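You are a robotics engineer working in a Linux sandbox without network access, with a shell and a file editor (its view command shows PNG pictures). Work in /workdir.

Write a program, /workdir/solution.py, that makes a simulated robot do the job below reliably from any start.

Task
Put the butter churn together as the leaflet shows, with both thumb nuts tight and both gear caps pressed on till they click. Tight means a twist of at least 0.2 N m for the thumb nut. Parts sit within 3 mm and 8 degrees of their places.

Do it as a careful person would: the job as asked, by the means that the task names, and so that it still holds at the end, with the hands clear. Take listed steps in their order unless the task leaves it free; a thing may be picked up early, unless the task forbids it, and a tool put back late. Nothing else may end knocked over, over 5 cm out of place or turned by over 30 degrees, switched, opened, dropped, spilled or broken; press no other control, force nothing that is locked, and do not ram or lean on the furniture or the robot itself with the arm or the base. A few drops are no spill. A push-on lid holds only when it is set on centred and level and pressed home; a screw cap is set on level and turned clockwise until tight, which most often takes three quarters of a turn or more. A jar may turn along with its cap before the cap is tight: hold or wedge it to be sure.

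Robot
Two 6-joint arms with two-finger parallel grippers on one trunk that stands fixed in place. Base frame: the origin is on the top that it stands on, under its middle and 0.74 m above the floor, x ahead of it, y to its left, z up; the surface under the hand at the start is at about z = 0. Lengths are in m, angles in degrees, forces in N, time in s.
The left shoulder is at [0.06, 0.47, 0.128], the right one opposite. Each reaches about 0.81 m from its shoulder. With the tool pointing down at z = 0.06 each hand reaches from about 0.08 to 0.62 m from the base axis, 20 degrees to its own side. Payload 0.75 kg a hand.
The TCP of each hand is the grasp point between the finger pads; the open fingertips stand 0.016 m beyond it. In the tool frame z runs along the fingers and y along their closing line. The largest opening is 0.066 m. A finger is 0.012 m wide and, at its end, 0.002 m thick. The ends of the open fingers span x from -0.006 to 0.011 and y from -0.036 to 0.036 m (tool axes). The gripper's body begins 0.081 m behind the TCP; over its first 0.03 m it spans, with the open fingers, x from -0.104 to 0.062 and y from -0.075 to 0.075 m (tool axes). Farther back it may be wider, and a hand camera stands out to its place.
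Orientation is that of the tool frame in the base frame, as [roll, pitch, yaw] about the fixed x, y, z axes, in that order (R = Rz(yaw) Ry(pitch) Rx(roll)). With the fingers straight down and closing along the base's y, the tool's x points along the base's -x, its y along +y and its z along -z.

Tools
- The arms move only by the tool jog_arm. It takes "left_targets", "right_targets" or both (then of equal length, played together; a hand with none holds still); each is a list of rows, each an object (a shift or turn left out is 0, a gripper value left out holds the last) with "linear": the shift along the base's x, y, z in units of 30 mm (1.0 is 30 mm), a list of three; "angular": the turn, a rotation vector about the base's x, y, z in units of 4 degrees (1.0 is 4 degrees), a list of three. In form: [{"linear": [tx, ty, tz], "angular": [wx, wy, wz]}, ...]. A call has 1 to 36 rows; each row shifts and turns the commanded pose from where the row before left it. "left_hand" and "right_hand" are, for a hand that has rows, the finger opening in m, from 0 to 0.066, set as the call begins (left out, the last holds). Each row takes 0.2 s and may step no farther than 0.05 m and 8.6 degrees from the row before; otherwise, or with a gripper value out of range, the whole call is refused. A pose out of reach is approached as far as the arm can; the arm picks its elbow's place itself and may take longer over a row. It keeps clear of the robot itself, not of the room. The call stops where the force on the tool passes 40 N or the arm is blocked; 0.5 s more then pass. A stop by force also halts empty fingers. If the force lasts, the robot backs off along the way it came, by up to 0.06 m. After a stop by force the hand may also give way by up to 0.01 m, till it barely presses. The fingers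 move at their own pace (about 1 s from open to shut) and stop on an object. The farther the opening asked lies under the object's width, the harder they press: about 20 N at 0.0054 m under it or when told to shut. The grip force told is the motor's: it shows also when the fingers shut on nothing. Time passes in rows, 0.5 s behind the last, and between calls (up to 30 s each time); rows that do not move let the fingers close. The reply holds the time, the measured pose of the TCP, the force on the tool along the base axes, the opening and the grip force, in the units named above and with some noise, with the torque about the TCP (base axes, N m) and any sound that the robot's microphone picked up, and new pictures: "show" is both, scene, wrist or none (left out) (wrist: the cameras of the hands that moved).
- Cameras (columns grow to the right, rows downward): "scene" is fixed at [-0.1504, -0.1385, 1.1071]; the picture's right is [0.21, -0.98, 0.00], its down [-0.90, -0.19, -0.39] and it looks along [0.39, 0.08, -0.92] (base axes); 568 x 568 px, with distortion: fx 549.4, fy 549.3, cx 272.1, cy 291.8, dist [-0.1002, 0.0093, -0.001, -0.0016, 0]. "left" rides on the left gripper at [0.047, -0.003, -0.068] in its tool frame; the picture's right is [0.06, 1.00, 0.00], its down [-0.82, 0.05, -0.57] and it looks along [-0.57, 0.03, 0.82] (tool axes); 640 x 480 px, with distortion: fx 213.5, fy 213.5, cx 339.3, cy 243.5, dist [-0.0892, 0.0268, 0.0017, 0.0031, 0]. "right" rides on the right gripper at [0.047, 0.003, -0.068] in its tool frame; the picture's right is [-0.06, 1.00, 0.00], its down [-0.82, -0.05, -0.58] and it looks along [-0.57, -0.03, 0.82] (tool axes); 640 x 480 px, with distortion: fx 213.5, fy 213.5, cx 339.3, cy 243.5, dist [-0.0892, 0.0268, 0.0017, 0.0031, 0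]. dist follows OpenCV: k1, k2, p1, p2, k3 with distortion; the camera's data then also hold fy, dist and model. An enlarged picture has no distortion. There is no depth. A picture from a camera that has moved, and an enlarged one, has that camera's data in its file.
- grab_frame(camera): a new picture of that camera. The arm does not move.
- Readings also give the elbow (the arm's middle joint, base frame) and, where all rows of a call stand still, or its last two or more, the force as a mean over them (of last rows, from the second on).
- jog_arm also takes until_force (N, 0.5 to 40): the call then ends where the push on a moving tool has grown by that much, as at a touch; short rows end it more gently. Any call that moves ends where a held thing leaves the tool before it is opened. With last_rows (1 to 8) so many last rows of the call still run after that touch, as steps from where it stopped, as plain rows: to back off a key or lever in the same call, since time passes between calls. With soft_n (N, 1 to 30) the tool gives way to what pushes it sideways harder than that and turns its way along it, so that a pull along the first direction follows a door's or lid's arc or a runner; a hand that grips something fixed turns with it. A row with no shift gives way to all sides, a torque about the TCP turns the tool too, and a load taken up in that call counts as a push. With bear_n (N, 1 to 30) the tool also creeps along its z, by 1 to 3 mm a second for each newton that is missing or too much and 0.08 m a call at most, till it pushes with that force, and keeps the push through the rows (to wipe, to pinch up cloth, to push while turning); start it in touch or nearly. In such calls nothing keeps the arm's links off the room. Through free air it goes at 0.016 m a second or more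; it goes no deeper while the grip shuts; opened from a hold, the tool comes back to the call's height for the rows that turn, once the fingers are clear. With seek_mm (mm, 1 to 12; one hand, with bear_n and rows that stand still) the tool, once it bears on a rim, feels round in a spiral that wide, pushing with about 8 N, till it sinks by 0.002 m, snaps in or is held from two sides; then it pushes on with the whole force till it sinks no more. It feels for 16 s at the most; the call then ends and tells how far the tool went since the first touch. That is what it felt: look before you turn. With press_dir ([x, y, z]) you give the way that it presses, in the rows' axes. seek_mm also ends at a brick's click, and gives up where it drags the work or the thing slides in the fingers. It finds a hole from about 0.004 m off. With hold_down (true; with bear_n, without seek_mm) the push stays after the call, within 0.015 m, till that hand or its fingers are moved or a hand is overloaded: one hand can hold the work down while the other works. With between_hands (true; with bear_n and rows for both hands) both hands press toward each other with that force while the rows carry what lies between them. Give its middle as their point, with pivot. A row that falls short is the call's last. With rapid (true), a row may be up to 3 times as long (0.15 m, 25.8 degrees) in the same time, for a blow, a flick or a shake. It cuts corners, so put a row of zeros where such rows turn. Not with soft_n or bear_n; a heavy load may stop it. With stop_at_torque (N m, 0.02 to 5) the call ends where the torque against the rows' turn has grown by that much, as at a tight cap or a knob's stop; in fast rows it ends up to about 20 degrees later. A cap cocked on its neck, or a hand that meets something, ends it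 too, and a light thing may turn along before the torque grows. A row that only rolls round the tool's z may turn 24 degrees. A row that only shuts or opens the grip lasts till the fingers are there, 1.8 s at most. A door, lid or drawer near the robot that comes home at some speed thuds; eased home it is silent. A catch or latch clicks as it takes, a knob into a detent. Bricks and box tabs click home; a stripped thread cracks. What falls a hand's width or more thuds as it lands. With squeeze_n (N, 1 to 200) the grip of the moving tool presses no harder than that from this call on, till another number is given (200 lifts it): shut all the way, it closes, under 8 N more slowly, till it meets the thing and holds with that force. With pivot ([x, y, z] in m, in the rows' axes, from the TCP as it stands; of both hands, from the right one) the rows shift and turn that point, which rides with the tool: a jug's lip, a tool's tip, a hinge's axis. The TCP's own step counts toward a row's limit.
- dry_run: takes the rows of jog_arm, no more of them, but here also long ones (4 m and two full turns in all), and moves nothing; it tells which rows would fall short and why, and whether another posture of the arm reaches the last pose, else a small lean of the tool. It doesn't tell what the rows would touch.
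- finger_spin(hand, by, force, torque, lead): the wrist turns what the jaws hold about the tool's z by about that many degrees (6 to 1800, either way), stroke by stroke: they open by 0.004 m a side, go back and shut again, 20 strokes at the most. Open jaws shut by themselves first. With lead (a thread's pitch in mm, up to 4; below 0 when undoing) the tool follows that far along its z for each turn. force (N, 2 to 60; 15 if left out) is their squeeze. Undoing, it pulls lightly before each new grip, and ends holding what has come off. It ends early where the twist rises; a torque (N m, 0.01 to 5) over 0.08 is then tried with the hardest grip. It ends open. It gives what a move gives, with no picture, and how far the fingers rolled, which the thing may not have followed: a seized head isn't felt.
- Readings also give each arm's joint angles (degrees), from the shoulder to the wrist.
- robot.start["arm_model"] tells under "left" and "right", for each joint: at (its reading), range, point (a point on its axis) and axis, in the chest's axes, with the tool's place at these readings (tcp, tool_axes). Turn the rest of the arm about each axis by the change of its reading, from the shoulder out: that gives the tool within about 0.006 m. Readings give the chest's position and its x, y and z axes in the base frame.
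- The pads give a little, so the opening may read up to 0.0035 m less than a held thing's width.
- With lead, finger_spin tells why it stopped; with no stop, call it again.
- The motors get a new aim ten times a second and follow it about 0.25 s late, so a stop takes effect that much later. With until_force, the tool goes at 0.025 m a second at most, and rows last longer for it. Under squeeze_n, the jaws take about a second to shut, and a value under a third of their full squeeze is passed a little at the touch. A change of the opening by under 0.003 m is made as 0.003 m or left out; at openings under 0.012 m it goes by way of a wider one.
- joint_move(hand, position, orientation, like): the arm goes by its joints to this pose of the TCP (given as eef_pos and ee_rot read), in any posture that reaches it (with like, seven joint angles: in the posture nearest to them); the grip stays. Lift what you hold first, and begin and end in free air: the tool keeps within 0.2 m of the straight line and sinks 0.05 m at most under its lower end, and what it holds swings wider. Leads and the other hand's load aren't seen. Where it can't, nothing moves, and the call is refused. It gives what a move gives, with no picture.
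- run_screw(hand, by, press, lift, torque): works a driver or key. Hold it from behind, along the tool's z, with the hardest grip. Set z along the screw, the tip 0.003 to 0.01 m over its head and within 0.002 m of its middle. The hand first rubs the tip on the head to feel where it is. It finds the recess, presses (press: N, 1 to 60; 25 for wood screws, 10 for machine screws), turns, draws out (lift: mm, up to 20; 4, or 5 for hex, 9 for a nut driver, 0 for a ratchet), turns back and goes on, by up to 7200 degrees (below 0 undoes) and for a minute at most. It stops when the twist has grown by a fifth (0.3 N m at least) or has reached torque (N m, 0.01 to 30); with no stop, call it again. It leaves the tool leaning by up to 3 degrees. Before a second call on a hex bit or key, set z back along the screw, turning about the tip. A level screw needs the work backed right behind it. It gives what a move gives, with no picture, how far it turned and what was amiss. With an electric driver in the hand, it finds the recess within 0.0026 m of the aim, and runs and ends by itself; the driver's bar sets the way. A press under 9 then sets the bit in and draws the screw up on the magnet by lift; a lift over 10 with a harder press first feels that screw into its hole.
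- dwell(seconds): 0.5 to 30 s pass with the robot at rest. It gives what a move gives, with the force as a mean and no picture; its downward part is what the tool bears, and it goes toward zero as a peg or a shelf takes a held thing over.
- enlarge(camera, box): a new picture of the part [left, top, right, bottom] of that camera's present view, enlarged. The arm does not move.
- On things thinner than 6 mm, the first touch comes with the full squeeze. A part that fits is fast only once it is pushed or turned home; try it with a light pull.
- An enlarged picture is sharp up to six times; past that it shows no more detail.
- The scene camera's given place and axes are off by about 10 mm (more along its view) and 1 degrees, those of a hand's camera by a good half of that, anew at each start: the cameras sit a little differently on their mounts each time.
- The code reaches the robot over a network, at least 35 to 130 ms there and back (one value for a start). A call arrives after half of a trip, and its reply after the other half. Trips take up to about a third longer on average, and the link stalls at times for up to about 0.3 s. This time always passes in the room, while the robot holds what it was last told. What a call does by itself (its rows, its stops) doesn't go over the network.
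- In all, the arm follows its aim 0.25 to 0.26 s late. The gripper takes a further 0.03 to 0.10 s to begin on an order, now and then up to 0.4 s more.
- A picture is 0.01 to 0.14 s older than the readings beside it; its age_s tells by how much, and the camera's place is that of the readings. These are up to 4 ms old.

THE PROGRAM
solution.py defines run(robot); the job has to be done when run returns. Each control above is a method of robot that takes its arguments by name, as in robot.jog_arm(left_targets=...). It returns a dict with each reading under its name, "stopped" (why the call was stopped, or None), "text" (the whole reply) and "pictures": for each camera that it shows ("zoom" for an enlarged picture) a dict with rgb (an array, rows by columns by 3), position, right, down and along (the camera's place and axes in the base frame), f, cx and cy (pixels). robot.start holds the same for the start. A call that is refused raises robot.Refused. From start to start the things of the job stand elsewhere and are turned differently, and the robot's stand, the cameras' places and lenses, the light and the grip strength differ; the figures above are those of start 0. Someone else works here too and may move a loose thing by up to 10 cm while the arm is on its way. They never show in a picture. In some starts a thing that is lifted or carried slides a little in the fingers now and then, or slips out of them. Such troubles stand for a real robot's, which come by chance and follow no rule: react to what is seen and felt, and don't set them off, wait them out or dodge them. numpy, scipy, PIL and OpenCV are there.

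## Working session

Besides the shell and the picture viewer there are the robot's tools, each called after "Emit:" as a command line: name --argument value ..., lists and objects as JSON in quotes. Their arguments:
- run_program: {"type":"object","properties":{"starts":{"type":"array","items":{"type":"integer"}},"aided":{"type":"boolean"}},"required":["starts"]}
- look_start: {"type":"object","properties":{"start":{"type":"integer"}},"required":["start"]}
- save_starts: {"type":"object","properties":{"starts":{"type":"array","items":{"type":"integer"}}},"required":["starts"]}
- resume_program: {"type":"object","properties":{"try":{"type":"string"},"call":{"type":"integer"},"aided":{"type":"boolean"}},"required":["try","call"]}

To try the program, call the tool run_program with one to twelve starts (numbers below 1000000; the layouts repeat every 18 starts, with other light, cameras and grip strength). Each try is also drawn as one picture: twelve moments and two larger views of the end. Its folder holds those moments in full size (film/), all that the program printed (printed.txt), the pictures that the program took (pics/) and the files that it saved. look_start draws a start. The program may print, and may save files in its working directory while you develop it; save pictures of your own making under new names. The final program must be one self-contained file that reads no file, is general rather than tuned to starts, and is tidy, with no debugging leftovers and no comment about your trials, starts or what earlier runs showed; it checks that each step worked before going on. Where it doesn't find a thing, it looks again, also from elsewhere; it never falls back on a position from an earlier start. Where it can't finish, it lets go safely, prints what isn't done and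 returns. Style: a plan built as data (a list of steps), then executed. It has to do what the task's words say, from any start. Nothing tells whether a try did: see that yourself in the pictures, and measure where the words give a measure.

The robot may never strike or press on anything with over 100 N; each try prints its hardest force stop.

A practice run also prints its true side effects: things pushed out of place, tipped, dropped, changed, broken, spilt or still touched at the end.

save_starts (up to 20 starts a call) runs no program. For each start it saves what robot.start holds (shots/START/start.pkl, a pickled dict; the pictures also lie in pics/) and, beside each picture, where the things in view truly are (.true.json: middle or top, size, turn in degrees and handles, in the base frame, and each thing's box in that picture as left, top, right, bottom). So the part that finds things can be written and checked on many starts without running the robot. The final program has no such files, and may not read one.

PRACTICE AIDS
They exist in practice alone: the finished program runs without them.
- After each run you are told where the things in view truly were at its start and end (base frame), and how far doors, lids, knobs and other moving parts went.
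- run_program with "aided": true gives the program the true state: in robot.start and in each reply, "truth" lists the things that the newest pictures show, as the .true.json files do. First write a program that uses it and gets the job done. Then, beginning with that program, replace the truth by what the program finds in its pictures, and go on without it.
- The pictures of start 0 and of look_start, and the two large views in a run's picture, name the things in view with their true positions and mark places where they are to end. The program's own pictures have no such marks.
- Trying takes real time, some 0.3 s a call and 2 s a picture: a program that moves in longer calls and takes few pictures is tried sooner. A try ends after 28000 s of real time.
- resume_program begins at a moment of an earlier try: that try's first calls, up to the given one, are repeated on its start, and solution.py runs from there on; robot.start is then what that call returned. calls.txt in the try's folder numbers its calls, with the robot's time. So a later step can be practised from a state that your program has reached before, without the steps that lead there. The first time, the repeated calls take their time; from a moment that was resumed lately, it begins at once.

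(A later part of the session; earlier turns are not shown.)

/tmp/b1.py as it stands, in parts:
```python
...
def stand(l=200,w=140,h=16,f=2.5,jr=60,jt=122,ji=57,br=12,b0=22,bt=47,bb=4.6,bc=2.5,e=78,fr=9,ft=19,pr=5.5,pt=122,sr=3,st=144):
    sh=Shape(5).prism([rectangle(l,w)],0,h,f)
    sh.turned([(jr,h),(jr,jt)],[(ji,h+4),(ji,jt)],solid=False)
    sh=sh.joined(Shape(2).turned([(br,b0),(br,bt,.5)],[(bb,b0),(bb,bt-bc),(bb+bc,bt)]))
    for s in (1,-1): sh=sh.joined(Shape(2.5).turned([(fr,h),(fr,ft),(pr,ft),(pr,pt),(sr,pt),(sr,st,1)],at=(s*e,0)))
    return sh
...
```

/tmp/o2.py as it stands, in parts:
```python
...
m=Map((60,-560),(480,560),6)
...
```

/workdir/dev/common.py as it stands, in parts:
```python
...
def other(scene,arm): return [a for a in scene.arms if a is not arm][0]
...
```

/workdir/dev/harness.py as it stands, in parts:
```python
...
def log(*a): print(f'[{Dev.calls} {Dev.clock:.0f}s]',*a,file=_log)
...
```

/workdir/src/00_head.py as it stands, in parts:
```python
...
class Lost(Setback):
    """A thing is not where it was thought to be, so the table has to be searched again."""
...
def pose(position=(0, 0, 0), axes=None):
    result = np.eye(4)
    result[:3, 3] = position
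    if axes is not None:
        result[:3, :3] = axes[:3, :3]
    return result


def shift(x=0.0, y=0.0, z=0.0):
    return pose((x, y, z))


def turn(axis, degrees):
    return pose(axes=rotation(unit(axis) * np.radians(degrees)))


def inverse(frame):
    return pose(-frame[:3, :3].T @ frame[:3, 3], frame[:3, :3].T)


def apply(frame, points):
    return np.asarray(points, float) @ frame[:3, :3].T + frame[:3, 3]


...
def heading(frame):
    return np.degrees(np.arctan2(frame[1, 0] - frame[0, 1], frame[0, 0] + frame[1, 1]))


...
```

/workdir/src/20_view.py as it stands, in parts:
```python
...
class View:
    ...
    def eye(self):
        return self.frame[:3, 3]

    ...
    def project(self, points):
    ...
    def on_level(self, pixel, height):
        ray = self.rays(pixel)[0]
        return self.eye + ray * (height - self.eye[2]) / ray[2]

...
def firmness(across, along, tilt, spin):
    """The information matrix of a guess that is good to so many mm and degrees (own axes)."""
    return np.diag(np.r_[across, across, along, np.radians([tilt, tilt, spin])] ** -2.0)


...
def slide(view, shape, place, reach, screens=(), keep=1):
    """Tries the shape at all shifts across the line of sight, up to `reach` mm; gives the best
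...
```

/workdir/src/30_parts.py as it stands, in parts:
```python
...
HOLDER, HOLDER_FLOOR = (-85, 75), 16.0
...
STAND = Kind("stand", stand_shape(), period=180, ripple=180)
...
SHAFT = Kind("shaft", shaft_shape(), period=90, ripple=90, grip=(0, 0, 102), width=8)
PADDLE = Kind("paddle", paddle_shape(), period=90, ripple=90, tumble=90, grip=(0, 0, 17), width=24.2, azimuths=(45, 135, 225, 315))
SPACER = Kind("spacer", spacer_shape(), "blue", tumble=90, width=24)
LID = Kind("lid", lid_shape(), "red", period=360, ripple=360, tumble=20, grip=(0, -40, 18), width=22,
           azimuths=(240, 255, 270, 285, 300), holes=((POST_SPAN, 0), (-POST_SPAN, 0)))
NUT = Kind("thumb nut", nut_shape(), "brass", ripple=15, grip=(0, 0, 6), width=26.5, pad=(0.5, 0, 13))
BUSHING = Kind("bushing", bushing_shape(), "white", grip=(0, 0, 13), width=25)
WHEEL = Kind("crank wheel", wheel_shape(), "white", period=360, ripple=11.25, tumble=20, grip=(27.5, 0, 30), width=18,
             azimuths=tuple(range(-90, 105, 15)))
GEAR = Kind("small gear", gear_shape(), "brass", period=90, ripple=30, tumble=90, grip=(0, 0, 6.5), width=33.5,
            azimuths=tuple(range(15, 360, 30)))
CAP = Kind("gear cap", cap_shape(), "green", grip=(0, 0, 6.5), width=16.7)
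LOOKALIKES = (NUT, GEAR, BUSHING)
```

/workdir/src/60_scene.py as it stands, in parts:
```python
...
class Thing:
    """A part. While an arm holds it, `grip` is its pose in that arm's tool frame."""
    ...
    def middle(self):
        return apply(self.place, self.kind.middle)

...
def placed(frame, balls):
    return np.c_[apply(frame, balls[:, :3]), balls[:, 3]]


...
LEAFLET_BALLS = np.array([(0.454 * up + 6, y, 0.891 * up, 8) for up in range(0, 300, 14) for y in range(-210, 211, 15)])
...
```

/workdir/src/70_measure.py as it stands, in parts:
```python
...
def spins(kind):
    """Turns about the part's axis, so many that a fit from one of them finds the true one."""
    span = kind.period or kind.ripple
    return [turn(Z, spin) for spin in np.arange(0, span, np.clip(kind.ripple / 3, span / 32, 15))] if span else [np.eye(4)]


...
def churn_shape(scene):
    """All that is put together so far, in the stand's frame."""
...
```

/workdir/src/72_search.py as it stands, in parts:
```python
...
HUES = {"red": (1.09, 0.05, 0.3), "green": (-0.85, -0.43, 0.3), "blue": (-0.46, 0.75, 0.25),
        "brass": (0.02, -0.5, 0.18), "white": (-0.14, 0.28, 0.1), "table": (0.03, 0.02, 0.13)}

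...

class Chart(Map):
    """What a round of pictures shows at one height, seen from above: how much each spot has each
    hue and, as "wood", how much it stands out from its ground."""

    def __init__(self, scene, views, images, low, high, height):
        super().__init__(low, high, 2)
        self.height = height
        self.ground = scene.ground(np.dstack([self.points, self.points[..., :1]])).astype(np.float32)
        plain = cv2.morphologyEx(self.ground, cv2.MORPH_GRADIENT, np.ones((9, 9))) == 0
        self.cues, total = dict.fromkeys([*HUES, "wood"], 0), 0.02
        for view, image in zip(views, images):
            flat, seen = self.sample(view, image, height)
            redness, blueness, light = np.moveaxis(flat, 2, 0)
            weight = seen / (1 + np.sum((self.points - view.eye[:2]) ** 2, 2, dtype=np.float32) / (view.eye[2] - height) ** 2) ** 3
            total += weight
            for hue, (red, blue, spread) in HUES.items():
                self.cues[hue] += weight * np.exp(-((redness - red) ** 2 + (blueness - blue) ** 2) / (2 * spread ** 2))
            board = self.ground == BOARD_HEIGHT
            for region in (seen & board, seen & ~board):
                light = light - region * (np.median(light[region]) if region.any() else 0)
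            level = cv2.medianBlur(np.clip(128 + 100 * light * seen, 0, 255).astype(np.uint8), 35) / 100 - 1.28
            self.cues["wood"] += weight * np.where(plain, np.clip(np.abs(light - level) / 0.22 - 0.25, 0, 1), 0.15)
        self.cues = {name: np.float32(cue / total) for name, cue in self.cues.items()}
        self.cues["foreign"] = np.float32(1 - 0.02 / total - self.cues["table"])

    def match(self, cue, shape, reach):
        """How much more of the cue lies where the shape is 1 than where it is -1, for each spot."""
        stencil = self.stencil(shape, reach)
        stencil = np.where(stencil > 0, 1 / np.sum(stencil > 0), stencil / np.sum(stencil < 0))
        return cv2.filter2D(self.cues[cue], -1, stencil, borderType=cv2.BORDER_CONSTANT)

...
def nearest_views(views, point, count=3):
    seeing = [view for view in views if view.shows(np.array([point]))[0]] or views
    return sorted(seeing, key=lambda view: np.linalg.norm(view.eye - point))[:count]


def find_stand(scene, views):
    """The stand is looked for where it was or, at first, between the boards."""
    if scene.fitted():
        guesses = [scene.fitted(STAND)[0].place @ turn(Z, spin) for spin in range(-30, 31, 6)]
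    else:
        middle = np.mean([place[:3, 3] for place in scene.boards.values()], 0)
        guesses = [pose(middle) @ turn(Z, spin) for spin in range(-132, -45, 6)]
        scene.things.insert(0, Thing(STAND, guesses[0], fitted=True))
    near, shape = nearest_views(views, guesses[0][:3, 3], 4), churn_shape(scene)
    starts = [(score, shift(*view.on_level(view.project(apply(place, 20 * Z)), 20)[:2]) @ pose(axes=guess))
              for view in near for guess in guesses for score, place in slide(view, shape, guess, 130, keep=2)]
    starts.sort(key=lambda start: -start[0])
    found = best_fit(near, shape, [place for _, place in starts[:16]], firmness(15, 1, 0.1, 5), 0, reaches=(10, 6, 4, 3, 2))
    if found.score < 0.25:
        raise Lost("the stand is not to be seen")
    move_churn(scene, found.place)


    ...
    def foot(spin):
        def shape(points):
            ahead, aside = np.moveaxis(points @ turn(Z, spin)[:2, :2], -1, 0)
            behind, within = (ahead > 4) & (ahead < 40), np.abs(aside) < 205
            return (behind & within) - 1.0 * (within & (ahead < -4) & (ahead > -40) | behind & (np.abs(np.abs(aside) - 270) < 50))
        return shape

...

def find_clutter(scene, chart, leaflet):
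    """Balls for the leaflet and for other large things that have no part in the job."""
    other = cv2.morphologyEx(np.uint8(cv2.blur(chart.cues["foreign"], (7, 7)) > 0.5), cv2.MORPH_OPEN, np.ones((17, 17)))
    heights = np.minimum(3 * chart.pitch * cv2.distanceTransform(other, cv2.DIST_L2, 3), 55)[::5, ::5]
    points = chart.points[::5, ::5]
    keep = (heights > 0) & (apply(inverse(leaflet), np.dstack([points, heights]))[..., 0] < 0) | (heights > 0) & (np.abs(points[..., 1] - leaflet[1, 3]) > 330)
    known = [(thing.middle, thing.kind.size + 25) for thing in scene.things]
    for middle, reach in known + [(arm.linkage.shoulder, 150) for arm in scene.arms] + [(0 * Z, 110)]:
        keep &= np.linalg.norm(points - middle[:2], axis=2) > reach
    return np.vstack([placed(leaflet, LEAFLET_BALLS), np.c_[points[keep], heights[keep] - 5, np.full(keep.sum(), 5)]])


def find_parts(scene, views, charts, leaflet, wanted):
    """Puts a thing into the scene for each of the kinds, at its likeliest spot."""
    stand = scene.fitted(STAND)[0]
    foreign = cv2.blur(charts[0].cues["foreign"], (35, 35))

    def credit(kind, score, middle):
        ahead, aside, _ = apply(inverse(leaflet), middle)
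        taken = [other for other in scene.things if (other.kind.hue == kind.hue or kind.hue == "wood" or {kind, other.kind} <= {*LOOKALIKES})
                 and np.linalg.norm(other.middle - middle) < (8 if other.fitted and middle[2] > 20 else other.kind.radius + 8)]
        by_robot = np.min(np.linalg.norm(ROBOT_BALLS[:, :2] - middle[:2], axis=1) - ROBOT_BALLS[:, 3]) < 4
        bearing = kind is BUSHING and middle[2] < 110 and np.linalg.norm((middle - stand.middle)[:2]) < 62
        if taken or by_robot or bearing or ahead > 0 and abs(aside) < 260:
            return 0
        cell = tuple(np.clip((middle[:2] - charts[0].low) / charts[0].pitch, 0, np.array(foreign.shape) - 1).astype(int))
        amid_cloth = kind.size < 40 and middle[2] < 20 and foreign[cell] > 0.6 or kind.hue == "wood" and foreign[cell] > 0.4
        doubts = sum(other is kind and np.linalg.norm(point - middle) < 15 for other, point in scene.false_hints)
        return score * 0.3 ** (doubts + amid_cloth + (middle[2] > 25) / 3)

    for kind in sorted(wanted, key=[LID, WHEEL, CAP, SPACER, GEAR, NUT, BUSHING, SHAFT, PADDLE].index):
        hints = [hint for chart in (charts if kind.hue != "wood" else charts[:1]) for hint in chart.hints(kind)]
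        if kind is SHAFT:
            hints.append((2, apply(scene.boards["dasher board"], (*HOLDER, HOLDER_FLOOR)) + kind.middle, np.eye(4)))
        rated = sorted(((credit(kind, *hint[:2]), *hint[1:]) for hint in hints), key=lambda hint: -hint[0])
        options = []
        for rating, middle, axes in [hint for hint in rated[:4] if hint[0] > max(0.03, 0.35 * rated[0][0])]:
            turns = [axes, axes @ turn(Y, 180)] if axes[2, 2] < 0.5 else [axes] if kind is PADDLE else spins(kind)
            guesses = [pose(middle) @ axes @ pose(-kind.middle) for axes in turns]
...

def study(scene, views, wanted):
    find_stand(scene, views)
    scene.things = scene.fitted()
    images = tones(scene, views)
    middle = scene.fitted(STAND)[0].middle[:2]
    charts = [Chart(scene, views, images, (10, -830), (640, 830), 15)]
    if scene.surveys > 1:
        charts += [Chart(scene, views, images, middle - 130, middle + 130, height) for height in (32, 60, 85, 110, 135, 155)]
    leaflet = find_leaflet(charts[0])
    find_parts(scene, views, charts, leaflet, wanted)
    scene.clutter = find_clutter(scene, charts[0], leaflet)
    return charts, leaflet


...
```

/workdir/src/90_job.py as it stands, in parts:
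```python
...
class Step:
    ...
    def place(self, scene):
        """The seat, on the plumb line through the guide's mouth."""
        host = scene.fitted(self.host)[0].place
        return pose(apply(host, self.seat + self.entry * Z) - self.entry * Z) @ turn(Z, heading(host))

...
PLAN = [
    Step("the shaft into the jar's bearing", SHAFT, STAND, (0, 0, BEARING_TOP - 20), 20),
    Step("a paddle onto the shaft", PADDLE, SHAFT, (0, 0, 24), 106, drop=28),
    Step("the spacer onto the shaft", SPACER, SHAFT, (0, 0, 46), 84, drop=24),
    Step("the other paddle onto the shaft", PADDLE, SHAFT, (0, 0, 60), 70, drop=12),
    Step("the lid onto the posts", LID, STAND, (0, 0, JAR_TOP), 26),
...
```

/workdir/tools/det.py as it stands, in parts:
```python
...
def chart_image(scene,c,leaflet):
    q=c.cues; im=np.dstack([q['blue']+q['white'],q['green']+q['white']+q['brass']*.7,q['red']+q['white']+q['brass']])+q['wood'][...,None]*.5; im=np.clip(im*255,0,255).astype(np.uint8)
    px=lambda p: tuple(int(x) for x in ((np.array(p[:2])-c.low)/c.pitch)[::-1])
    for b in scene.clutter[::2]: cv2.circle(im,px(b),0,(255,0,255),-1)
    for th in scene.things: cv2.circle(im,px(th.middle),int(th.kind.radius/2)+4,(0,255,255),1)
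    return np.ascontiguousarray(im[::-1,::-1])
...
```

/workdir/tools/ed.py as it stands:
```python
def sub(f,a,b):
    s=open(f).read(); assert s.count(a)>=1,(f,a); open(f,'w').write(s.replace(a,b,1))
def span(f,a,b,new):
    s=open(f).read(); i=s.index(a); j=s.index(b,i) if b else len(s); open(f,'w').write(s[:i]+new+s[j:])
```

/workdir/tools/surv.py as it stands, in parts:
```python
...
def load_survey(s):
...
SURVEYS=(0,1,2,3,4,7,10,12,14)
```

View /tmp/m.png

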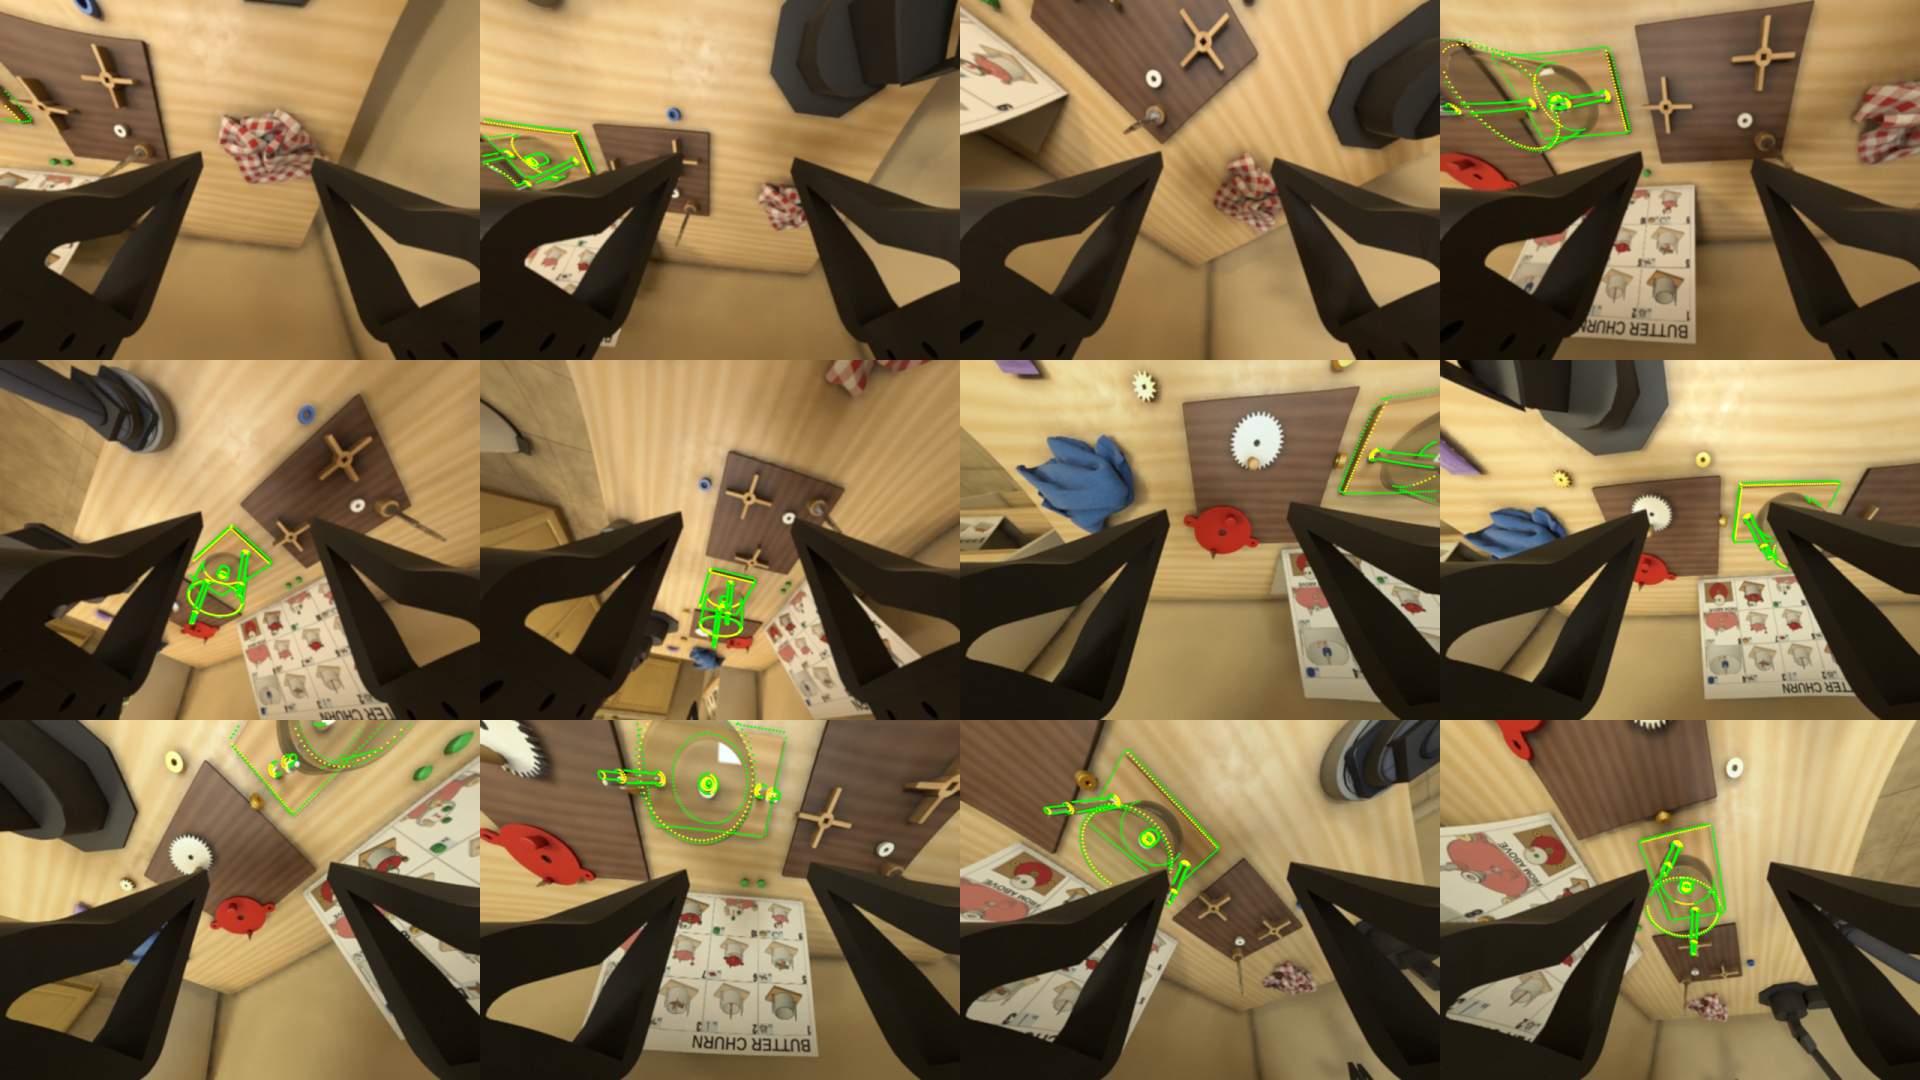

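```bash
cd /workdir; cat > /tmp/d2.py <<'E'
exec(open('/workdir/tools/det.py').read().split("if __name__")[0])
_b=best_fit
def best_fit(*a,**k):
    r=_b(*a,**k); print('   found',r.place[:3,3].round(),round(heading(r.place)),'%.2f'%r.score,r.count); return r
for s in SURVEYS:
    scene,views,T=load_survey(s)
    for v in views: v.screens=[]
    st=[t for t in T if t['name']=='churn stand'][0]; P=shift(*(1e3*np.array(st['centre'][:2])))@turn(Z,st['yaw']); print(s,P[:3,3],st['yaw'])
    best_fit(nearest_views(views,P[:3,3],4),STAND.shape,[P],firmness(15, 1, 0.1, 5),0,reaches=(10,6,4,3,2))
    best_fit(nearest_views(views,P[:3,3],4),STAND.shape,[shift(45,20)@P],firmness(15, 1, 0.1, 5),0,reaches=(10,6,4,3,2))
    t=time.time()
    try: find_stand(scene,views)
    except Lost: pass
    print('   %.1fs'%(time.time()-t))
E
python3 /tmp/d2.py
```

```text
0 [270.   2.   0.] -81.0
   found [274.   0.  -1.] -81 0.45 1612.5500000000002
   found [315.  28.  -1.] -82 0.08 1575.65
   found [274.   0.  -1.] -81 0.45 1611.7
   1.1s
1 [325. -51.   0.] -86.0
   found [325. -54.  -1.] -86 0.49 1585.96
   found [368. -26.   1.] -86 0.08 1603.8400000000001
   found [325. -54.  -1.] -86 0.49 1585.96
   1.1s
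2 [325. -52.   0.] -80.0
   found [326. -50.  -0.] -79 0.49 1604.33
   found [371. -31.  -1.] -80 0.09 1624.2199999999998
   found [326. -50.  -0.] -79 0.49 1604.33
   1.1s
3 [332.  -2.   0.] -94.0
   found [330.  -6.   0.] -94 0.48 1545.84
   found [375.  19.   1.] -94 0.10 1612.88
   found [330.  -6.   0.] -94 0.48 1545.84
   1.1s
4 [ 318. -140.    0.] -90.0
   found [ 329. -140.    1.] -92 0.38 1469.81
   found [ 365. -121.   -0.] -96 0.07 1646.47
   found [ 329. -140.    1.] -92 0.36 1482.1200000000001
   1.1s
7 [ 313. -148.    0.] -91.0
   found [ 319. -148.   -1.] -91 0.43 1622.4699999999998
   found [ 359. -125.   -1.] -92 0.07 1623.22
   found [542. -86.   1.] -74 0.19 858.34
   1.0s
10 [313. -45.   0.] -92.0
   found [319. -44.  -1.] -91 0.48 1588.5500000000002
   found [359. -18.  -2.] -92 0.09 1592.1399999999999
   found [319. -44.  -1.] -91 0.48 1588.5500000000002
   1.1s
12 [268.  10.   0.] -90.0
   found [272.   8.  -0.] -90 0.48 1594.92
   found [314.  36.   1.] -91 0.11 1608.55
   found [272.   8.  -0.] -90 0.48 1594.92
   1.1s
14 [ 318. -240.    0.] -90.0
   found [ 321. -240.   -1.] -90 0.48 1600.08
   found [ 363. -216.    1.] -91 0.07 1620.14
   found [ 321. -240.   -1.] -90 0.48 1600.08
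   1.1s
```

```bash
cd /workdir; cat > /tmp/e.py <<'E'
exec(open('/workdir/tools/ed.py').read())
f='/workdir/src/72_search.py'
span(f,"    near, shape = nearest_views(views, guesses[0][:3, 3], 4)","    if found.score < 0.25:\n        raise Lost(\"the stand is not to be seen\")",'''    near, shape, starts = nearest_views(views, guesses[0][:3, 3], 6), churn_shape(scene), []
    for view in near:
        slid = sorted((hit for guess in guesses for hit in slide(view, shape, guess, 130)), key=lambda hit: -hit[0])
        starts += [shift(*view.on_level(view.project(apply(place, 20 * Z)), 20)[:2]) @ pose(axes=place) for _, place in slid[:3]]
    found = best_fit(near[:5], shape, starts or guesses, firmness(15, 1, 0.1, 5), 0, reaches=(10, 6, 4, 3, 2))
''')
E
cat tools/ed.py
```

```text
def sub(f,a,b):
    s=open(f).read(); assert s.count(a)>=1,(f,a); open(f,'w').write(s.replace(a,b,1))
def span(f,a,b,new):
    s=open(f).read(); i=s.index(a); j=s.index(b,i) if b else len(s); open(f,'w').write(s[:i]+new+s[j:])
```

```bash
cd /workdir; cat >> /tmp/e.py <<'E'
sub(f,'''"white": (-0.14, 0.28, 0.1), "table": (0.03, 0.02, 0.13)}''','''"white": (-0.14, 0.28, 0.1), "table": (0.03, 0.02, 0.13), "drab": (0.03, 0.02, 0.35)}''')
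sub(f,'''        self.cues["foreign"] = np.float32(1 - 0.02 / total - self.cues["table"])
''','''        self.cues["foreign"], dyed = (np.float32(1 - 0.02 / total - self.cues[hue]) for hue in ("table", "drab"))
        self.cloth = np.uint8(dyed > 0.5)
        for operation, size in ((cv2.MORPH_CLOSE, 17), (cv2.MORPH_OPEN, 21)):
            self.cloth = cv2.morphologyEx(self.cloth, operation, cv2.getStructuringElement(cv2.MORPH_ELLIPSE, (size, size)))
''')
span(f,"    other = cv2.morphologyEx(np.uint8(cv2.blur(chart","def find_parts",'''    heights = np.minimum(3 * chart.pitch * cv2.distanceTransform(chart.cloth, cv2.DIST_L2, 3), 55)[::5, ::5]
    points = np.dstack([chart.points[::5, ::5], heights - 5])[heights > 0]
    keep = ~out_of_bounds(scene, leaflet, points)
    for thing in scene.things:
        keep &= np.linalg.norm((points - thing.middle)[:, :2], axis=1) > thing.kind.size + 25
    return np.vstack([placed(leaflet, LEAFLET_BALLS), np.c_[points[keep], np.full(keep.sum(), 5)]])


''')
sub(f,"def find_clutter",'''def out_of_bounds(scene, leaflet, points):
    """Which points lie on the robot's feet or behind the leaflet's foot."""
    ahead, aside, _ = apply(inverse(leaflet), points).T
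    feet = [(arm.linkage.shoulder, 108) for arm in scene.arms] + [(0 * Z, 66)]
    return (ahead > 0) & (np.abs(aside) < 260) | np.any([np.linalg.norm((points - foot)[..., :2], axis=-1) < radius for foot, radius in feet], 0)


def find_clutter''')
span(f,"    foreign = cv2.blur(charts[0]","    for kind in sorted(wanted",'''    cloth = cv2.dilate(charts[0].cloth, np.ones((7, 7)))

    def credit(kind, score, middle):
        taken = [other for other in scene.things if (other.kind.hue == kind.hue or kind.hue == "wood" or {kind, other.kind} <= {*LOOKALIKES})
                 and np.linalg.norm(other.middle - middle) < (8 if other.fitted and middle[2] > 20 else other.kind.radius + 8)]
        bearing = kind is BUSHING and middle[2] < 110 and np.linalg.norm((middle - stand.middle)[:2]) < 62
        if taken or bearing or out_of_bounds(scene, leaflet, middle):
            return 0
        cell = tuple(np.clip((middle[:2] - charts[0].low) / charts[0].pitch, 0, np.array(cloth.shape) - 1).astype(int))
        amid_cloth = kind is not LID and middle[2] < 20 and cloth[cell]
        doubts = sum(other is kind and np.linalg.norm(point - middle) < 15 for other, point in scene.false_hints)
        return score * 0.3 ** (doubts + 2 * amid_cloth + (middle[2] > 25) / 3)

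''')
E
python3 /tmp/e.py; sed -i 's/^    print(s,/    print(s,/' tools/det.py; (python3 tools/det.py 10 12 14 2 > /tmp/o2 2>&1; cp /tmp/m.png /tmp/m2.png) & sleep 3; python3 tools/det.py 0 1 3 4 7; wait; cat /tmp/o2
```

```text
0 9s stand 4 | lid 4 | wheel 5 | r cap 5 | r cap 7 | pacer 5 |  gear 3 | b nut 5 | b nut 4 | shing 5 | shaft 4 | addle 4 | addle 5 | leaf [-94.   0.] 0
1 10s stand 3 | lid 5 | wheel 5 | r cap 5 | r cap 4 | pacer 2 |  gear 4 | b nut 3 | b nut 5 | shing 3 | shaft 3 | addle 4 | addle 398 !!! | leaf [-103.   -7.] 2
3 10s stand 5 | lid 7 | wheel 5 | r cap 4 | r cap 5 | pacer 4 |  gear 6 | b nut 5 | b nut 8 | shing 4 | shaft 6 | addle 2 | addle 2 | leaf [-103.   -6.] 1
4 10s stand 11 | lid 12 | wheel 11/6d | r cap 11 | r cap 10 | pacer 11 |  gear 13 | b nut 12 | b nut 11 | shing 10 | shaft 10 | addle 10 | addle 11 | leaf [-98.   1.] 0
7 9s stand 5 | lid 7 | wheel 8/6d | r cap 5 | r cap 5 | pacer 4 |  gear 8 | b nut 7 | b nut 8 | shing 4 | shaft 3 | addle 3 | addle 4 | leaf [-96.   3.] 0
10 10s stand 6 | lid 11 | wheel 9 | r cap 7 | r cap 2 | pacer 5 |  gear 7 | b nut 8 | b nut 8 | shing 4 | shaft 5 | addle 3 | addle 4 | leaf [-102.   -1.] 2
12 9s stand 5 | lid 6 | wheel 5 | r cap 5 | r cap 3 | pacer 4 |  gear 5 | b nut 6 | b nut 6 | shing 4 | shaft 2 | addle 3 | addle 3 | leaf [-98.   0.] 1
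14 11s stand 3 | lid 2 | wheel 3 | r cap 3 | r cap 2 | pacer 2 |  gear 237 !!! | b nut 3 | b nut 237 !!! | shing 2 | shaft 3 | addle 2 | addle 1 | leaf [-107.    0.] 0
2 10s stand 2 | lid 5 | wheel 4 | r cap 4 | r cap 5 | pacer 3 |  gear 6 | b nut 3 | b nut 4 | shing 4 | shaft 6 | addle 4 | addle 2 | leaf [-104.    5.] 1
```

View /tmp/m.png

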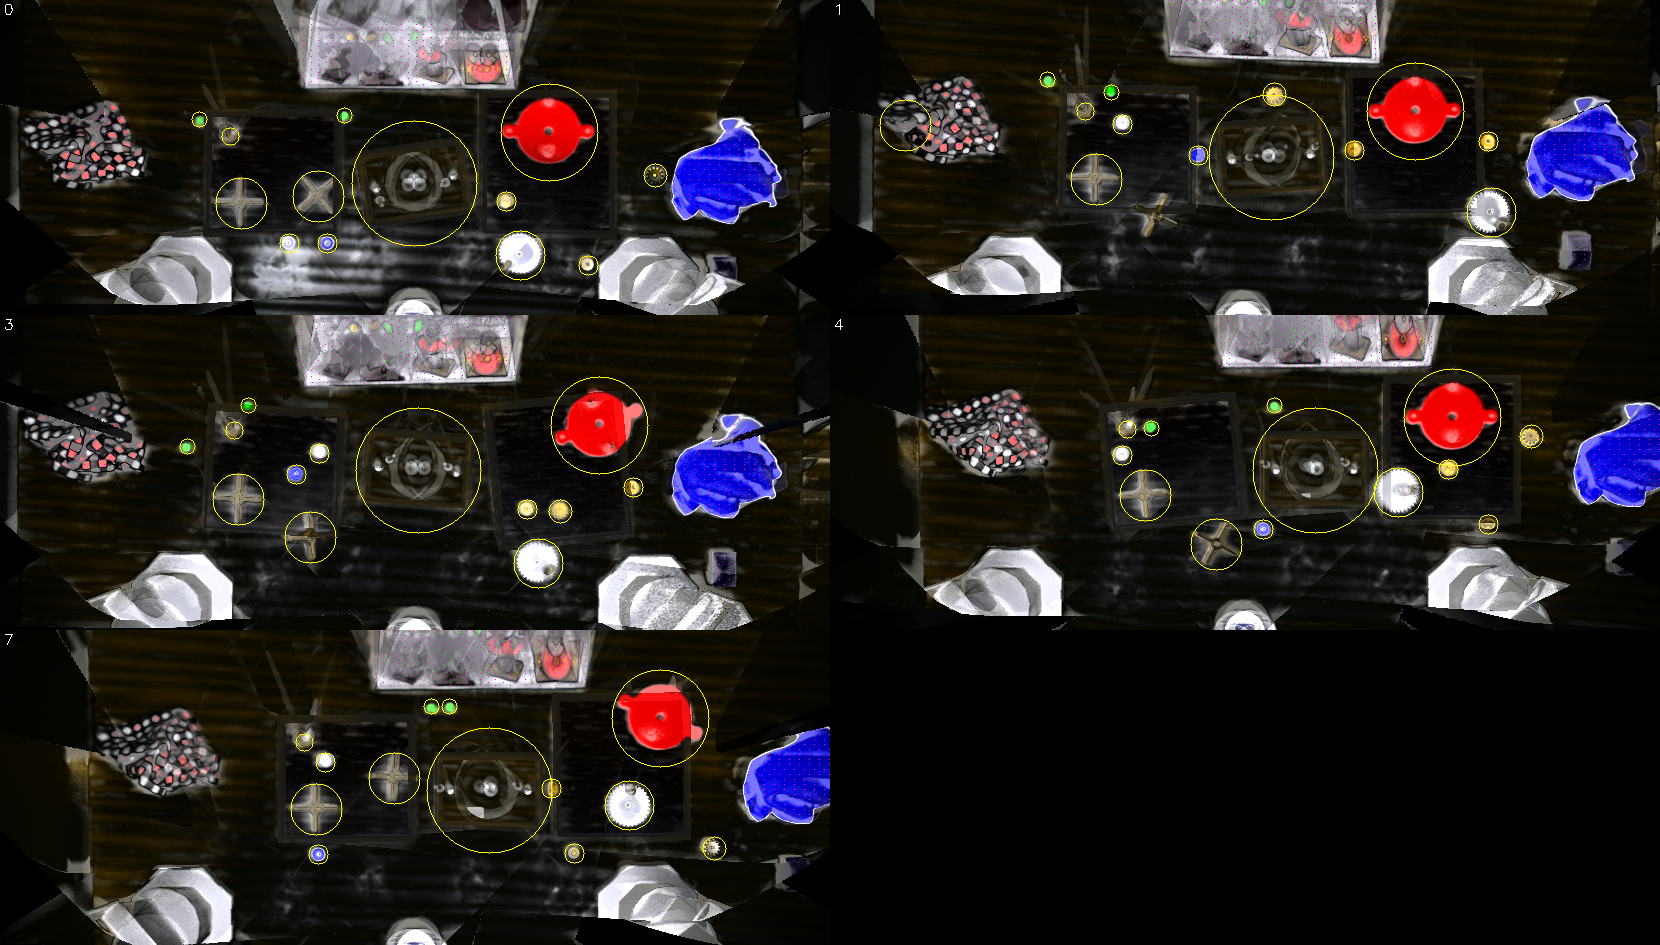

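```bash
cd /workdir; cat > /tmp/e.py <<'E'
exec(open('/workdir/tools/ed.py').read())
f='/workdir/src/72_search.py'
span(f,"        self.cloth = np.uint8(dyed > 0.5)","            self.cloth = cv2.morph",'''        self.cloth = np.uint8((dyed > 0.5) | (self.cues["wood"] > 0.5) & (self.ground == 0))
        for operation, size in ((cv2.MORPH_CLOSE, 11), (cv2.MORPH_OPEN, 21)):
''')
span(f,"    for kind in sorted(wanted","def study",'''    def sightings(kind):
        hints = [hint for chart in (charts if kind.hue != "wood" else charts[:1]) for hint in chart.hints(kind)]
        if kind is SHAFT:
            hints.append((2, apply(scene.boards["dasher board"], (*HOLDER, HOLDER_FLOOR)) + kind.middle, np.eye(4)))
        rated = sorted(((credit(kind, *hint[:2]), *hint[1:]) for hint in hints), key=lambda hint: -hint[0])
        for rating, middle, axes in [hint for hint in rated[:8] if hint[0] > max(0.02, 0.25 * rated[0][0])]:
            turns = [axes, axes @ turn(Y, 180)] if axes[2, 2] < 0.5 else [axes] if kind is PADDLE else spins(kind)
            guesses = [pose(middle) @ axes @ pose(-kind.middle) for axes in turns]
            found = best_fit(nearest_views(views, middle), kind.shape, guesses, firmness(5, 3, 3, 6), 8, reaches=FAR)
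            yield np.log(found.score ** 3 * rating + 1e-6), Thing(kind, found.place)

    def worth(choice):
        things = [thing for _, thing in choice if thing]
        clashes = sum(np.linalg.norm(a.middle - b.middle) < a.kind.radius + 4 for a, b in combinations(things, 2))
        return sum(value for value, _ in choice) - 100 * clashes

    for group in ((LID,), (WHEEL,), (CAP,), (SPACER,), LOOKALIKES, (SHAFT,), (PADDLE,)):
        seen = {kind: [*sightings(kind), (-20, None)] for kind in group if kind in wanted}
        choice = max(product(*(seen[kind] for kind in wanted if kind in group)), key=worth)
        scene.things += [thing for _, thing in choice if thing]


''')
sub(f,'''        taken = [other for other in scene.things if (other.kind.hue == kind.hue or kind.hue == "wood" or {kind, other.kind} <= {*LOOKALIKES})
                 and''','''        taken = [other for other in scene.things if (kind.hue in (other.kind.hue, "wood") or {kind, other.kind} <= {*LOOKALIKES, WHEEL})
                 and''')
E
python3 /tmp/e.py; (python3 tools/det.py 10 12 14 2 > /tmp/o2 2>&1; cp /tmp/m.png /tmp/m2.png) & sleep 3; python3 tools/det.py 0 1 3 4 7; wait; cat /tmp/o2
```

```text
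0 14s stand 4 | lid 4 | wheel 5 | r cap 5 | r cap 7 | pacer 5 | b nut 5 | b nut 4 | shing 5 |  gear 3 | shaft 4 | addle 5 | addle 4 | leaf [-94.   0.] 0
1 10s stand 3 | lid 5 | wheel 5 | r cap 4 | r cap 5 | pacer 2 | b nut 5 | b nut 3 | shing 3 |  gear 4 | shaft 3 | addle 4 | addle 4 | leaf [-103.   -7.] 2
3 12s stand 5 | lid 7 | wheel 5 | r cap 4 | r cap 5 | pacer 4 | b nut 8 | b nut 5 | shing 4 |  gear 6 | shaft 6 | addle 2 | addle 2 | leaf [-103.   -6.] 1
4 11s stand 11 | lid 12 | wheel 11/6d | r cap 10 | r cap 11 | pacer 11 | b nut 12 | b nut 185 !!! | shing 10 | shaft 10 | addle 10 | addle 11 | leaf [-98.   1.] 0
7 12s stand 5 | lid 7 | wheel 8/6d | r cap 5 | r cap 5 | pacer 4 | b nut 8 | b nut 7 | shing 4 |  gear 8 | shaft 3 | addle 3 | addle 4 | leaf [-96.   3.] 0
10 10s stand 6 | lid 11 | wheel 9 | r cap 2 | r cap 7 | pacer 5 | b nut 8 | shing 4 |  gear 7 | shaft 5 | addle 3 | addle 4 | leaf [-102.   -1.] 2
12 11s stand 5 | lid 6 | wheel 5 | r cap 3 | r cap 5 | pacer 4 | b nut 6 | b nut 6 | shing 4 |  gear 5 | shaft 2 | addle 3 | addle 3 | leaf [-98.   0.] 1
14 12s stand 3 | lid 2 | wheel 3 | r cap 3 | r cap 2 | pacer 2 | b nut 3 | b nut 3 | shing 2 |  gear 5 | shaft 3 | addle 2 | addle 1 | leaf [-107.    0.] 0
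2 11s stand 2 | lid 5 | wheel 4 | r cap 4 | r cap 5 | pacer 3 | b nut 4 | b nut 3 | shing 4 |  gear 6 | shaft 6 | addle 4 | addle 2 | leaf [-104.    5.] 1
```

```bash
cd /workdir; cat > /tmp/d2.py <<'E'
exec(open('/workdir/tools/det.py').read().split("if __name__")[0])
_b=best_fit
def best_fit(*a,**k):
    r=_b(*a,**k); f=sys._getframe(1).f_locals
    if f.get('kind') in (NUT,GEAR): print('   ',f['kind'].name,r.place[:3,3].round(),'%.2f rating %.2f'%(r.score,f['rating']))
    return r
ims=[]
for s in (4,10):
    scene,views,T=load_survey(s)
    for v in views: v.screens=[]
    print(s,[(t['name'],t['centre'],t['tilt']) for t in T if t['name'] in ('thumb nut','small gear')])
    charts,leaflet=study(scene,views,[st.kind for st in PLAN]); ims.append(chart_image(scene,charts[0],leaflet)|(charts[0].cloth[::-1,::-1,None]*np.uint8([0,90,0])))
cv2.imwrite('/tmp/m.png',np.vstack(ims))
E
python3 /tmp/d2.py
```

```text
4 [('small gear', [0.385, -0.574, 0.006], 0), ('thumb nut', [0.209, -0.487, 0.012], 55), ('thumb nut', [0.318, -0.407, 0.019], 0)]
    thumb nut [ 330. -407.   13.] 0.78 rating 0.62
    thumb nut [ 399. -574.   -1.] 0.48 rating 0.27
    small gear [ 331. -407.   14.] 0.30 rating 0.50
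    small gear [ 397. -573.    0.] 0.41 rating 0.26
10 [('small gear', [0.092, -0.224, 0.006], 0), ('thumb nut', [0.439, -0.226, 0.019], 0), ('thumb nut', [0.164, -0.259, 0.007], 0)]
    thumb nut [ 447. -223.   12.] 0.76 rating 0.54
    thumb nut [  99. -227.   -2.] 0.41 rating 0.30
    small gear [ 447. -223.   14.] 0.29 rating 0.45
    small gear [  98. -226.   -2.] 0.76 rating 0.24
```

View /tmp/m.png

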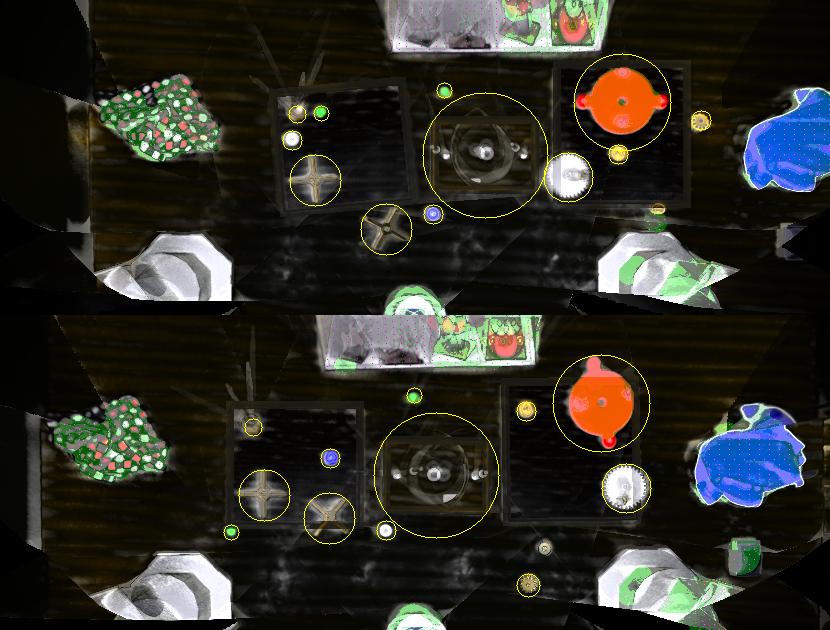

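```bash
cd /workdir; cat > /tmp/e.py <<'E'
exec(open('/workdir/tools/ed.py').read())
f='/workdir/src/72_search.py'
sub(f,'''        self.cloth = np.uint8((dyed > 0.5) | (self.cues["wood"] > 0.5) & (self.ground == 0))
''','''        self.cues["brass"] += 0.4 * self.cues["white"]
        self.cloth = np.uint8(((dyed > 0.5) | (self.cues["wood"] > 0.5) & (self.ground == 0)) & ~on_feet(scene, self.points, 15))
''')
span(f,"def out_of_bounds","def find_clutter",'''def out_of_bounds(scene, leaflet, points):
    """Which points lie on the robot's feet or behind the leaflet's foot."""
    ahead, aside, _ = apply(inverse(leaflet), points).T
    return (ahead > 0) & (np.abs(aside) < 260) | on_feet(scene, points, 5)


''')
sub(f,"class Chart(Map):",'''def on_feet(scene, points, margin):
    feet = [(arm.linkage.shoulder, 100) for arm in scene.arms] + [(0 * Z, 60)]
    return np.any([np.linalg.norm(points[..., :2] - foot[:2], axis=-1) < radius + margin for foot, radius in feet], 0)


class Chart(Map):''')
sub(f,"[hint for hint in rated[:8] if hint[0] > max(0.02, 0.25 * rated[0][0])]","[hint for hint in rated[:7] if hint[0] > 0.05 * rated[0][0]]")
E
python3 /tmp/e.py; (python3 tools/det.py 10 12 14 2 > /tmp/o2 2>&1; cp /tmp/m.png /tmp/m2.png) & sleep 3; python3 tools/det.py 0 1 3 4 7; wait; cat /tmp/o2
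```

```text
0 16s stand 4 | lid 4 | wheel 5 | r cap 5 | r cap 7 | pacer 5 | b nut 5 | b nut 4 | shing 5 |  gear 3 | shaft 4 | addle 5 | addle 4 | leaf [-94.   0.] 0
1 13s stand 3 | lid 5 | wheel 5 | r cap 4 | r cap 5 | pacer 2 | b nut 5 | b nut 3 | shing 3 |  gear 4 | shaft 3 | addle 4 | addle 4 | leaf [-103.   -7.] 2
3 15s stand 5 | lid 7 | wheel 5 | r cap 4 | r cap 5 | pacer 4 | b nut 8 | b nut 5 | shing 4 |  gear 6 | shaft 6 | addle 2 | addle 2 | leaf [-103.   -6.] 1
4 16s stand 11 | lid 12 | wheel 11/6d | r cap 10 | r cap 11 | pacer 11 | b nut 12 | b nut 645 !!! | shing 10 |  gear 13 | shaft 10 | addle 10 | addle 11 | leaf [-98.   1.] 0
7 15s stand 5 | lid 7 | wheel 8/6d | r cap 5 | r cap 5 | pacer 4 | b nut 7 | b nut 127 !!! | shing 4 |  gear 8 | shaft 3 | addle 3 | addle 4 | leaf [-96.   3.] 0
10 14s stand 6 | lid 11 | wheel 9 | r cap 2 | r cap 7 | pacer 5 | b nut 8 | b nut 8 | shing 4 |  gear 7 | shaft 5 | addle 3 | addle 4 | leaf [-102.   -1.] 2
12 15s stand 5 | lid 6 | wheel 5 | r cap 3 | r cap 5 | pacer 4 | b nut 6 | b nut 6 | shing 4 |  gear 5 | shaft 2 | addle 3 | addle 3 | leaf [-98.   0.] 1
14 16s stand 3 | lid 2 | wheel 3 | r cap 3 | r cap 2 | pacer 2 | b nut 3 | b nut 3 | shing 2 |  gear 5 | shaft 3 | addle 2 | addle 1 | leaf [-107.    0.] 0
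2 13s stand 2 | lid 5 | wheel 4 | r cap 4 | r cap 5 | pacer 3 | b nut 4 | b nut 3 | shing 4 |  gear 6 | shaft 6 | addle 4 | addle 2 | leaf [-104.    5.] 1
```

```bash
cd /workdir; sed -i 's/for s in (4,10)/for s in (4,7,14)/' /tmp/d2.py; python3 /tmp/d2.py
```

```text
4 [('small gear', [0.385, -0.574, 0.006], 0), ('thumb nut', [0.209, -0.487, 0.012], 55), ('thumb nut', [0.318, -0.407, 0.019], 0)]
    thumb nut [ 330. -407.   13.] 0.78 rating 0.61
    thumb nut [ 399. -574.   -1.] 0.48 rating 0.27
    thumb nut [358. 245.  13.] 0.78 rating 0.20
    thumb nut [414. 230.  19.] 0.32 rating 0.16
    thumb nut [ 164. -423.   -2.] 0.18 rating 0.12
    thumb nut [ 88. 616.   9.] 0.14 rating 0.12
    thumb nut [  96. -618.    7.] 0.16 rating 0.11
    small gear [ 331. -407.   14.] 0.30 rating 0.49
    small gear [ 397. -573.    0.] 0.41 rating 0.26
    small gear [358. 245.  16.] 0.26 rating 0.16
    small gear [416. 239.  14.] 0.22 rating 0.13
    small gear [ 92. 611.  15.] 0.15 rating 0.13
    small gear [  97. -617.    9.] 0.18 rating 0.10
7 [('small gear', [0.195, -0.597, 0.006], 0), ('thumb nut', [0.315, -0.277, 0.013], 65), ('thumb nut', [0.186, -0.318, 0.007], 0)]
    thumb nut [ 322. -273.    1.] 0.27 rating 0.35
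    thumb nut [ 194. -318.   -2.] 0.59 rating 0.25
    thumb nut [375. 179.  15.] 0.77 rating 0.22
    thumb nut [ 203. -598.   -2.] 0.39 rating 0.18
    thumb nut [420. 215.  19.] 0.31 rating 0.15
    thumb nut [ 74. 618.   8.] 0.16 rating 0.11
    thumb nut [ 319. -150.   17.] 0.41 rating 0.10
    small gear [ 323. -277.   -0.] 0.18 rating 0.26
    small gear [ 192. -319.    0.] 0.24 rating 0.19
    small gear [376. 179.  17.] 0.29 rating 0.18
    small gear [ 203. -598.   -1.] 0.51 rating 0.17
    small gear [420. 223.  16.] 0.19 rating 0.13
14 [('small gear', [0.426, -0.376, 0.014], 30), ('thumb nut', [0.257, -0.545, 0.019], 0), ('thumb nut', [0.192, -0.349, 0.007], 0)]
    thumb nut [ 260. -545.   12.] 0.69 rating 0.78
    thumb nut [ 428. -373.    7.] 0.36 rating 0.44
    thumb nut [ 195. -348.   -1.] 0.60 rating 0.38
    thumb nut [370. -20.  14.] 0.79 rating 0.24
    thumb nut [400. 115.  14.] 0.28 rating 0.15
    thumb nut [334. 571.   3.] 0.17 rating 0.15
    thumb nut [299. 560. -11.] 0.13 rating 0.12
    small gear [ 260. -546.   13.] 0.30 rating 0.60
    small gear [ 430. -373.    7.] 0.33 rating 0.39
    small gear [ 194. -349.    1.] 0.24 rating 0.29
    small gear [370. -20.  15.] 0.31 rating 0.20
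    small gear [401. 111.  11.] 0.19 rating 0.13
    small gear [339. 570.   4.] 0.18 rating 0.12
    small gear [ 75. 615.  12.] 0.14 rating 0.11
```

```bash
cd /workdir; cat > /tmp/e.py <<'E'
exec(open('/workdir/tools/ed.py').read())
f='/workdir/src/72_search.py'
span(f,"        self.cloth = np.uint8(((dyed","    def match",'''        busy = ((dyed > 0.5) | (self.cues["wood"] > 0.5) & (self.ground == 0)) & ~on_feet(scene, self.points, 15)
        self.busy = cv2.morphologyEx(np.uint8(busy), cv2.MORPH_CLOSE, self.disc(22))

    def disc(self, size):
        return cv2.getStructuringElement(cv2.MORPH_ELLIPSE, (size // self.pitch,) * 2)

    def patches(self, size):
        """Where the table is covered by something at least that wide."""
        return cv2.morphologyEx(self.busy, cv2.MORPH_OPEN, self.disc(size))

''')
sub(f,"cv2.distanceTransform(chart.cloth,","cv2.distanceTransform(chart.patches(42),")
sub(f,"cv2.dilate(charts[0].cloth, np.ones((7, 7)))","cv2.dilate(charts[0].patches(66), charts[0].disc(14))")
sub(f,"np.log(found.score ** 3 * rating + 1e-6)","np.log(found.score * rating + 1e-6)")
sub(f,"hints.append((2, apply","hints.append((1, apply")
E
python3 /tmp/e.py; (python3 tools/det.py 10 12 14 2 > /tmp/o2 2>&1; cp /tmp/m.png /tmp/m2.png) & sleep 3; python3 tools/det.py 0 1 3 4 7; wait; cat /tmp/o2
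```

```text
0 17s stand 4 | lid 4 | wheel 5 | r cap 5 | r cap 7 | pacer 5 | b nut 5 | b nut 4 | shing 5 |  gear 3 | shaft 4 | addle 5 | addle 4 | leaf [-94.   0.] 0
1 14s stand 3 | lid 5 | wheel 5 | r cap 4 | r cap 5 | pacer 2 | b nut 5 | b nut 3 | shing 3 |  gear 4 | shaft 3 | addle 4 | addle 398 !!! | leaf [-103.   -7.] 2
3 17s stand 5 | lid 7 | wheel 5 | r cap 4 | r cap 5 | pacer 4 | b nut 8 | b nut 5 | shing 4 |  gear 6 | shaft 6 | addle 2 | addle 2 | leaf [-103.   -6.] 1
4 16s stand 11 | lid 12 | wheel 11/6d | r cap 10 | r cap 11 | pacer 11 | b nut 12 | b nut 11 | shing 10 |  gear 13 | shaft 10 | addle 10 | addle 11 | leaf [-98.   1.] 0
7 14s stand 5 | lid 7 | wheel 8/6d | r cap 5 | r cap 5 | pacer 4 | b nut 8 | b nut 7 | shing 4 |  gear 8 | shaft 3 | addle 3 | addle 4 | leaf [-96.   3.] 0
10 15s stand 6 | lid 11 | wheel 9 | r cap 2 | r cap 7 | pacer 5 | b nut 8 | b nut 8 | shing 4 |  gear 7 | shaft 5 | addle 3 | addle 4 | leaf [-102.   -1.] 2
12 16s stand 5 | lid 6 | wheel 5 | r cap 3 | r cap 5 | pacer 4 | b nut 6 | b nut 6 | shing 4 |  gear 5 | shaft 2 | addle 3 | addle 3 | leaf [-98.   0.] 1
14 18s stand 3 | lid 2 | wheel 3 | r cap 3 | r cap 2 | pacer 2 | b nut 3 | b nut 3 | shing 2 |  gear 5 | shaft 3 | addle 2 | addle 1 | leaf [-107.    0.] 0
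2 13s stand 2 | lid 5 | wheel 4 | r cap 4 | r cap 5 | pacer 3 | b nut 4 | b nut 3 | shing 4 |  gear 6 | shaft 6 | addle 4 | addle 2 | leaf [-104.    5.] 1
```

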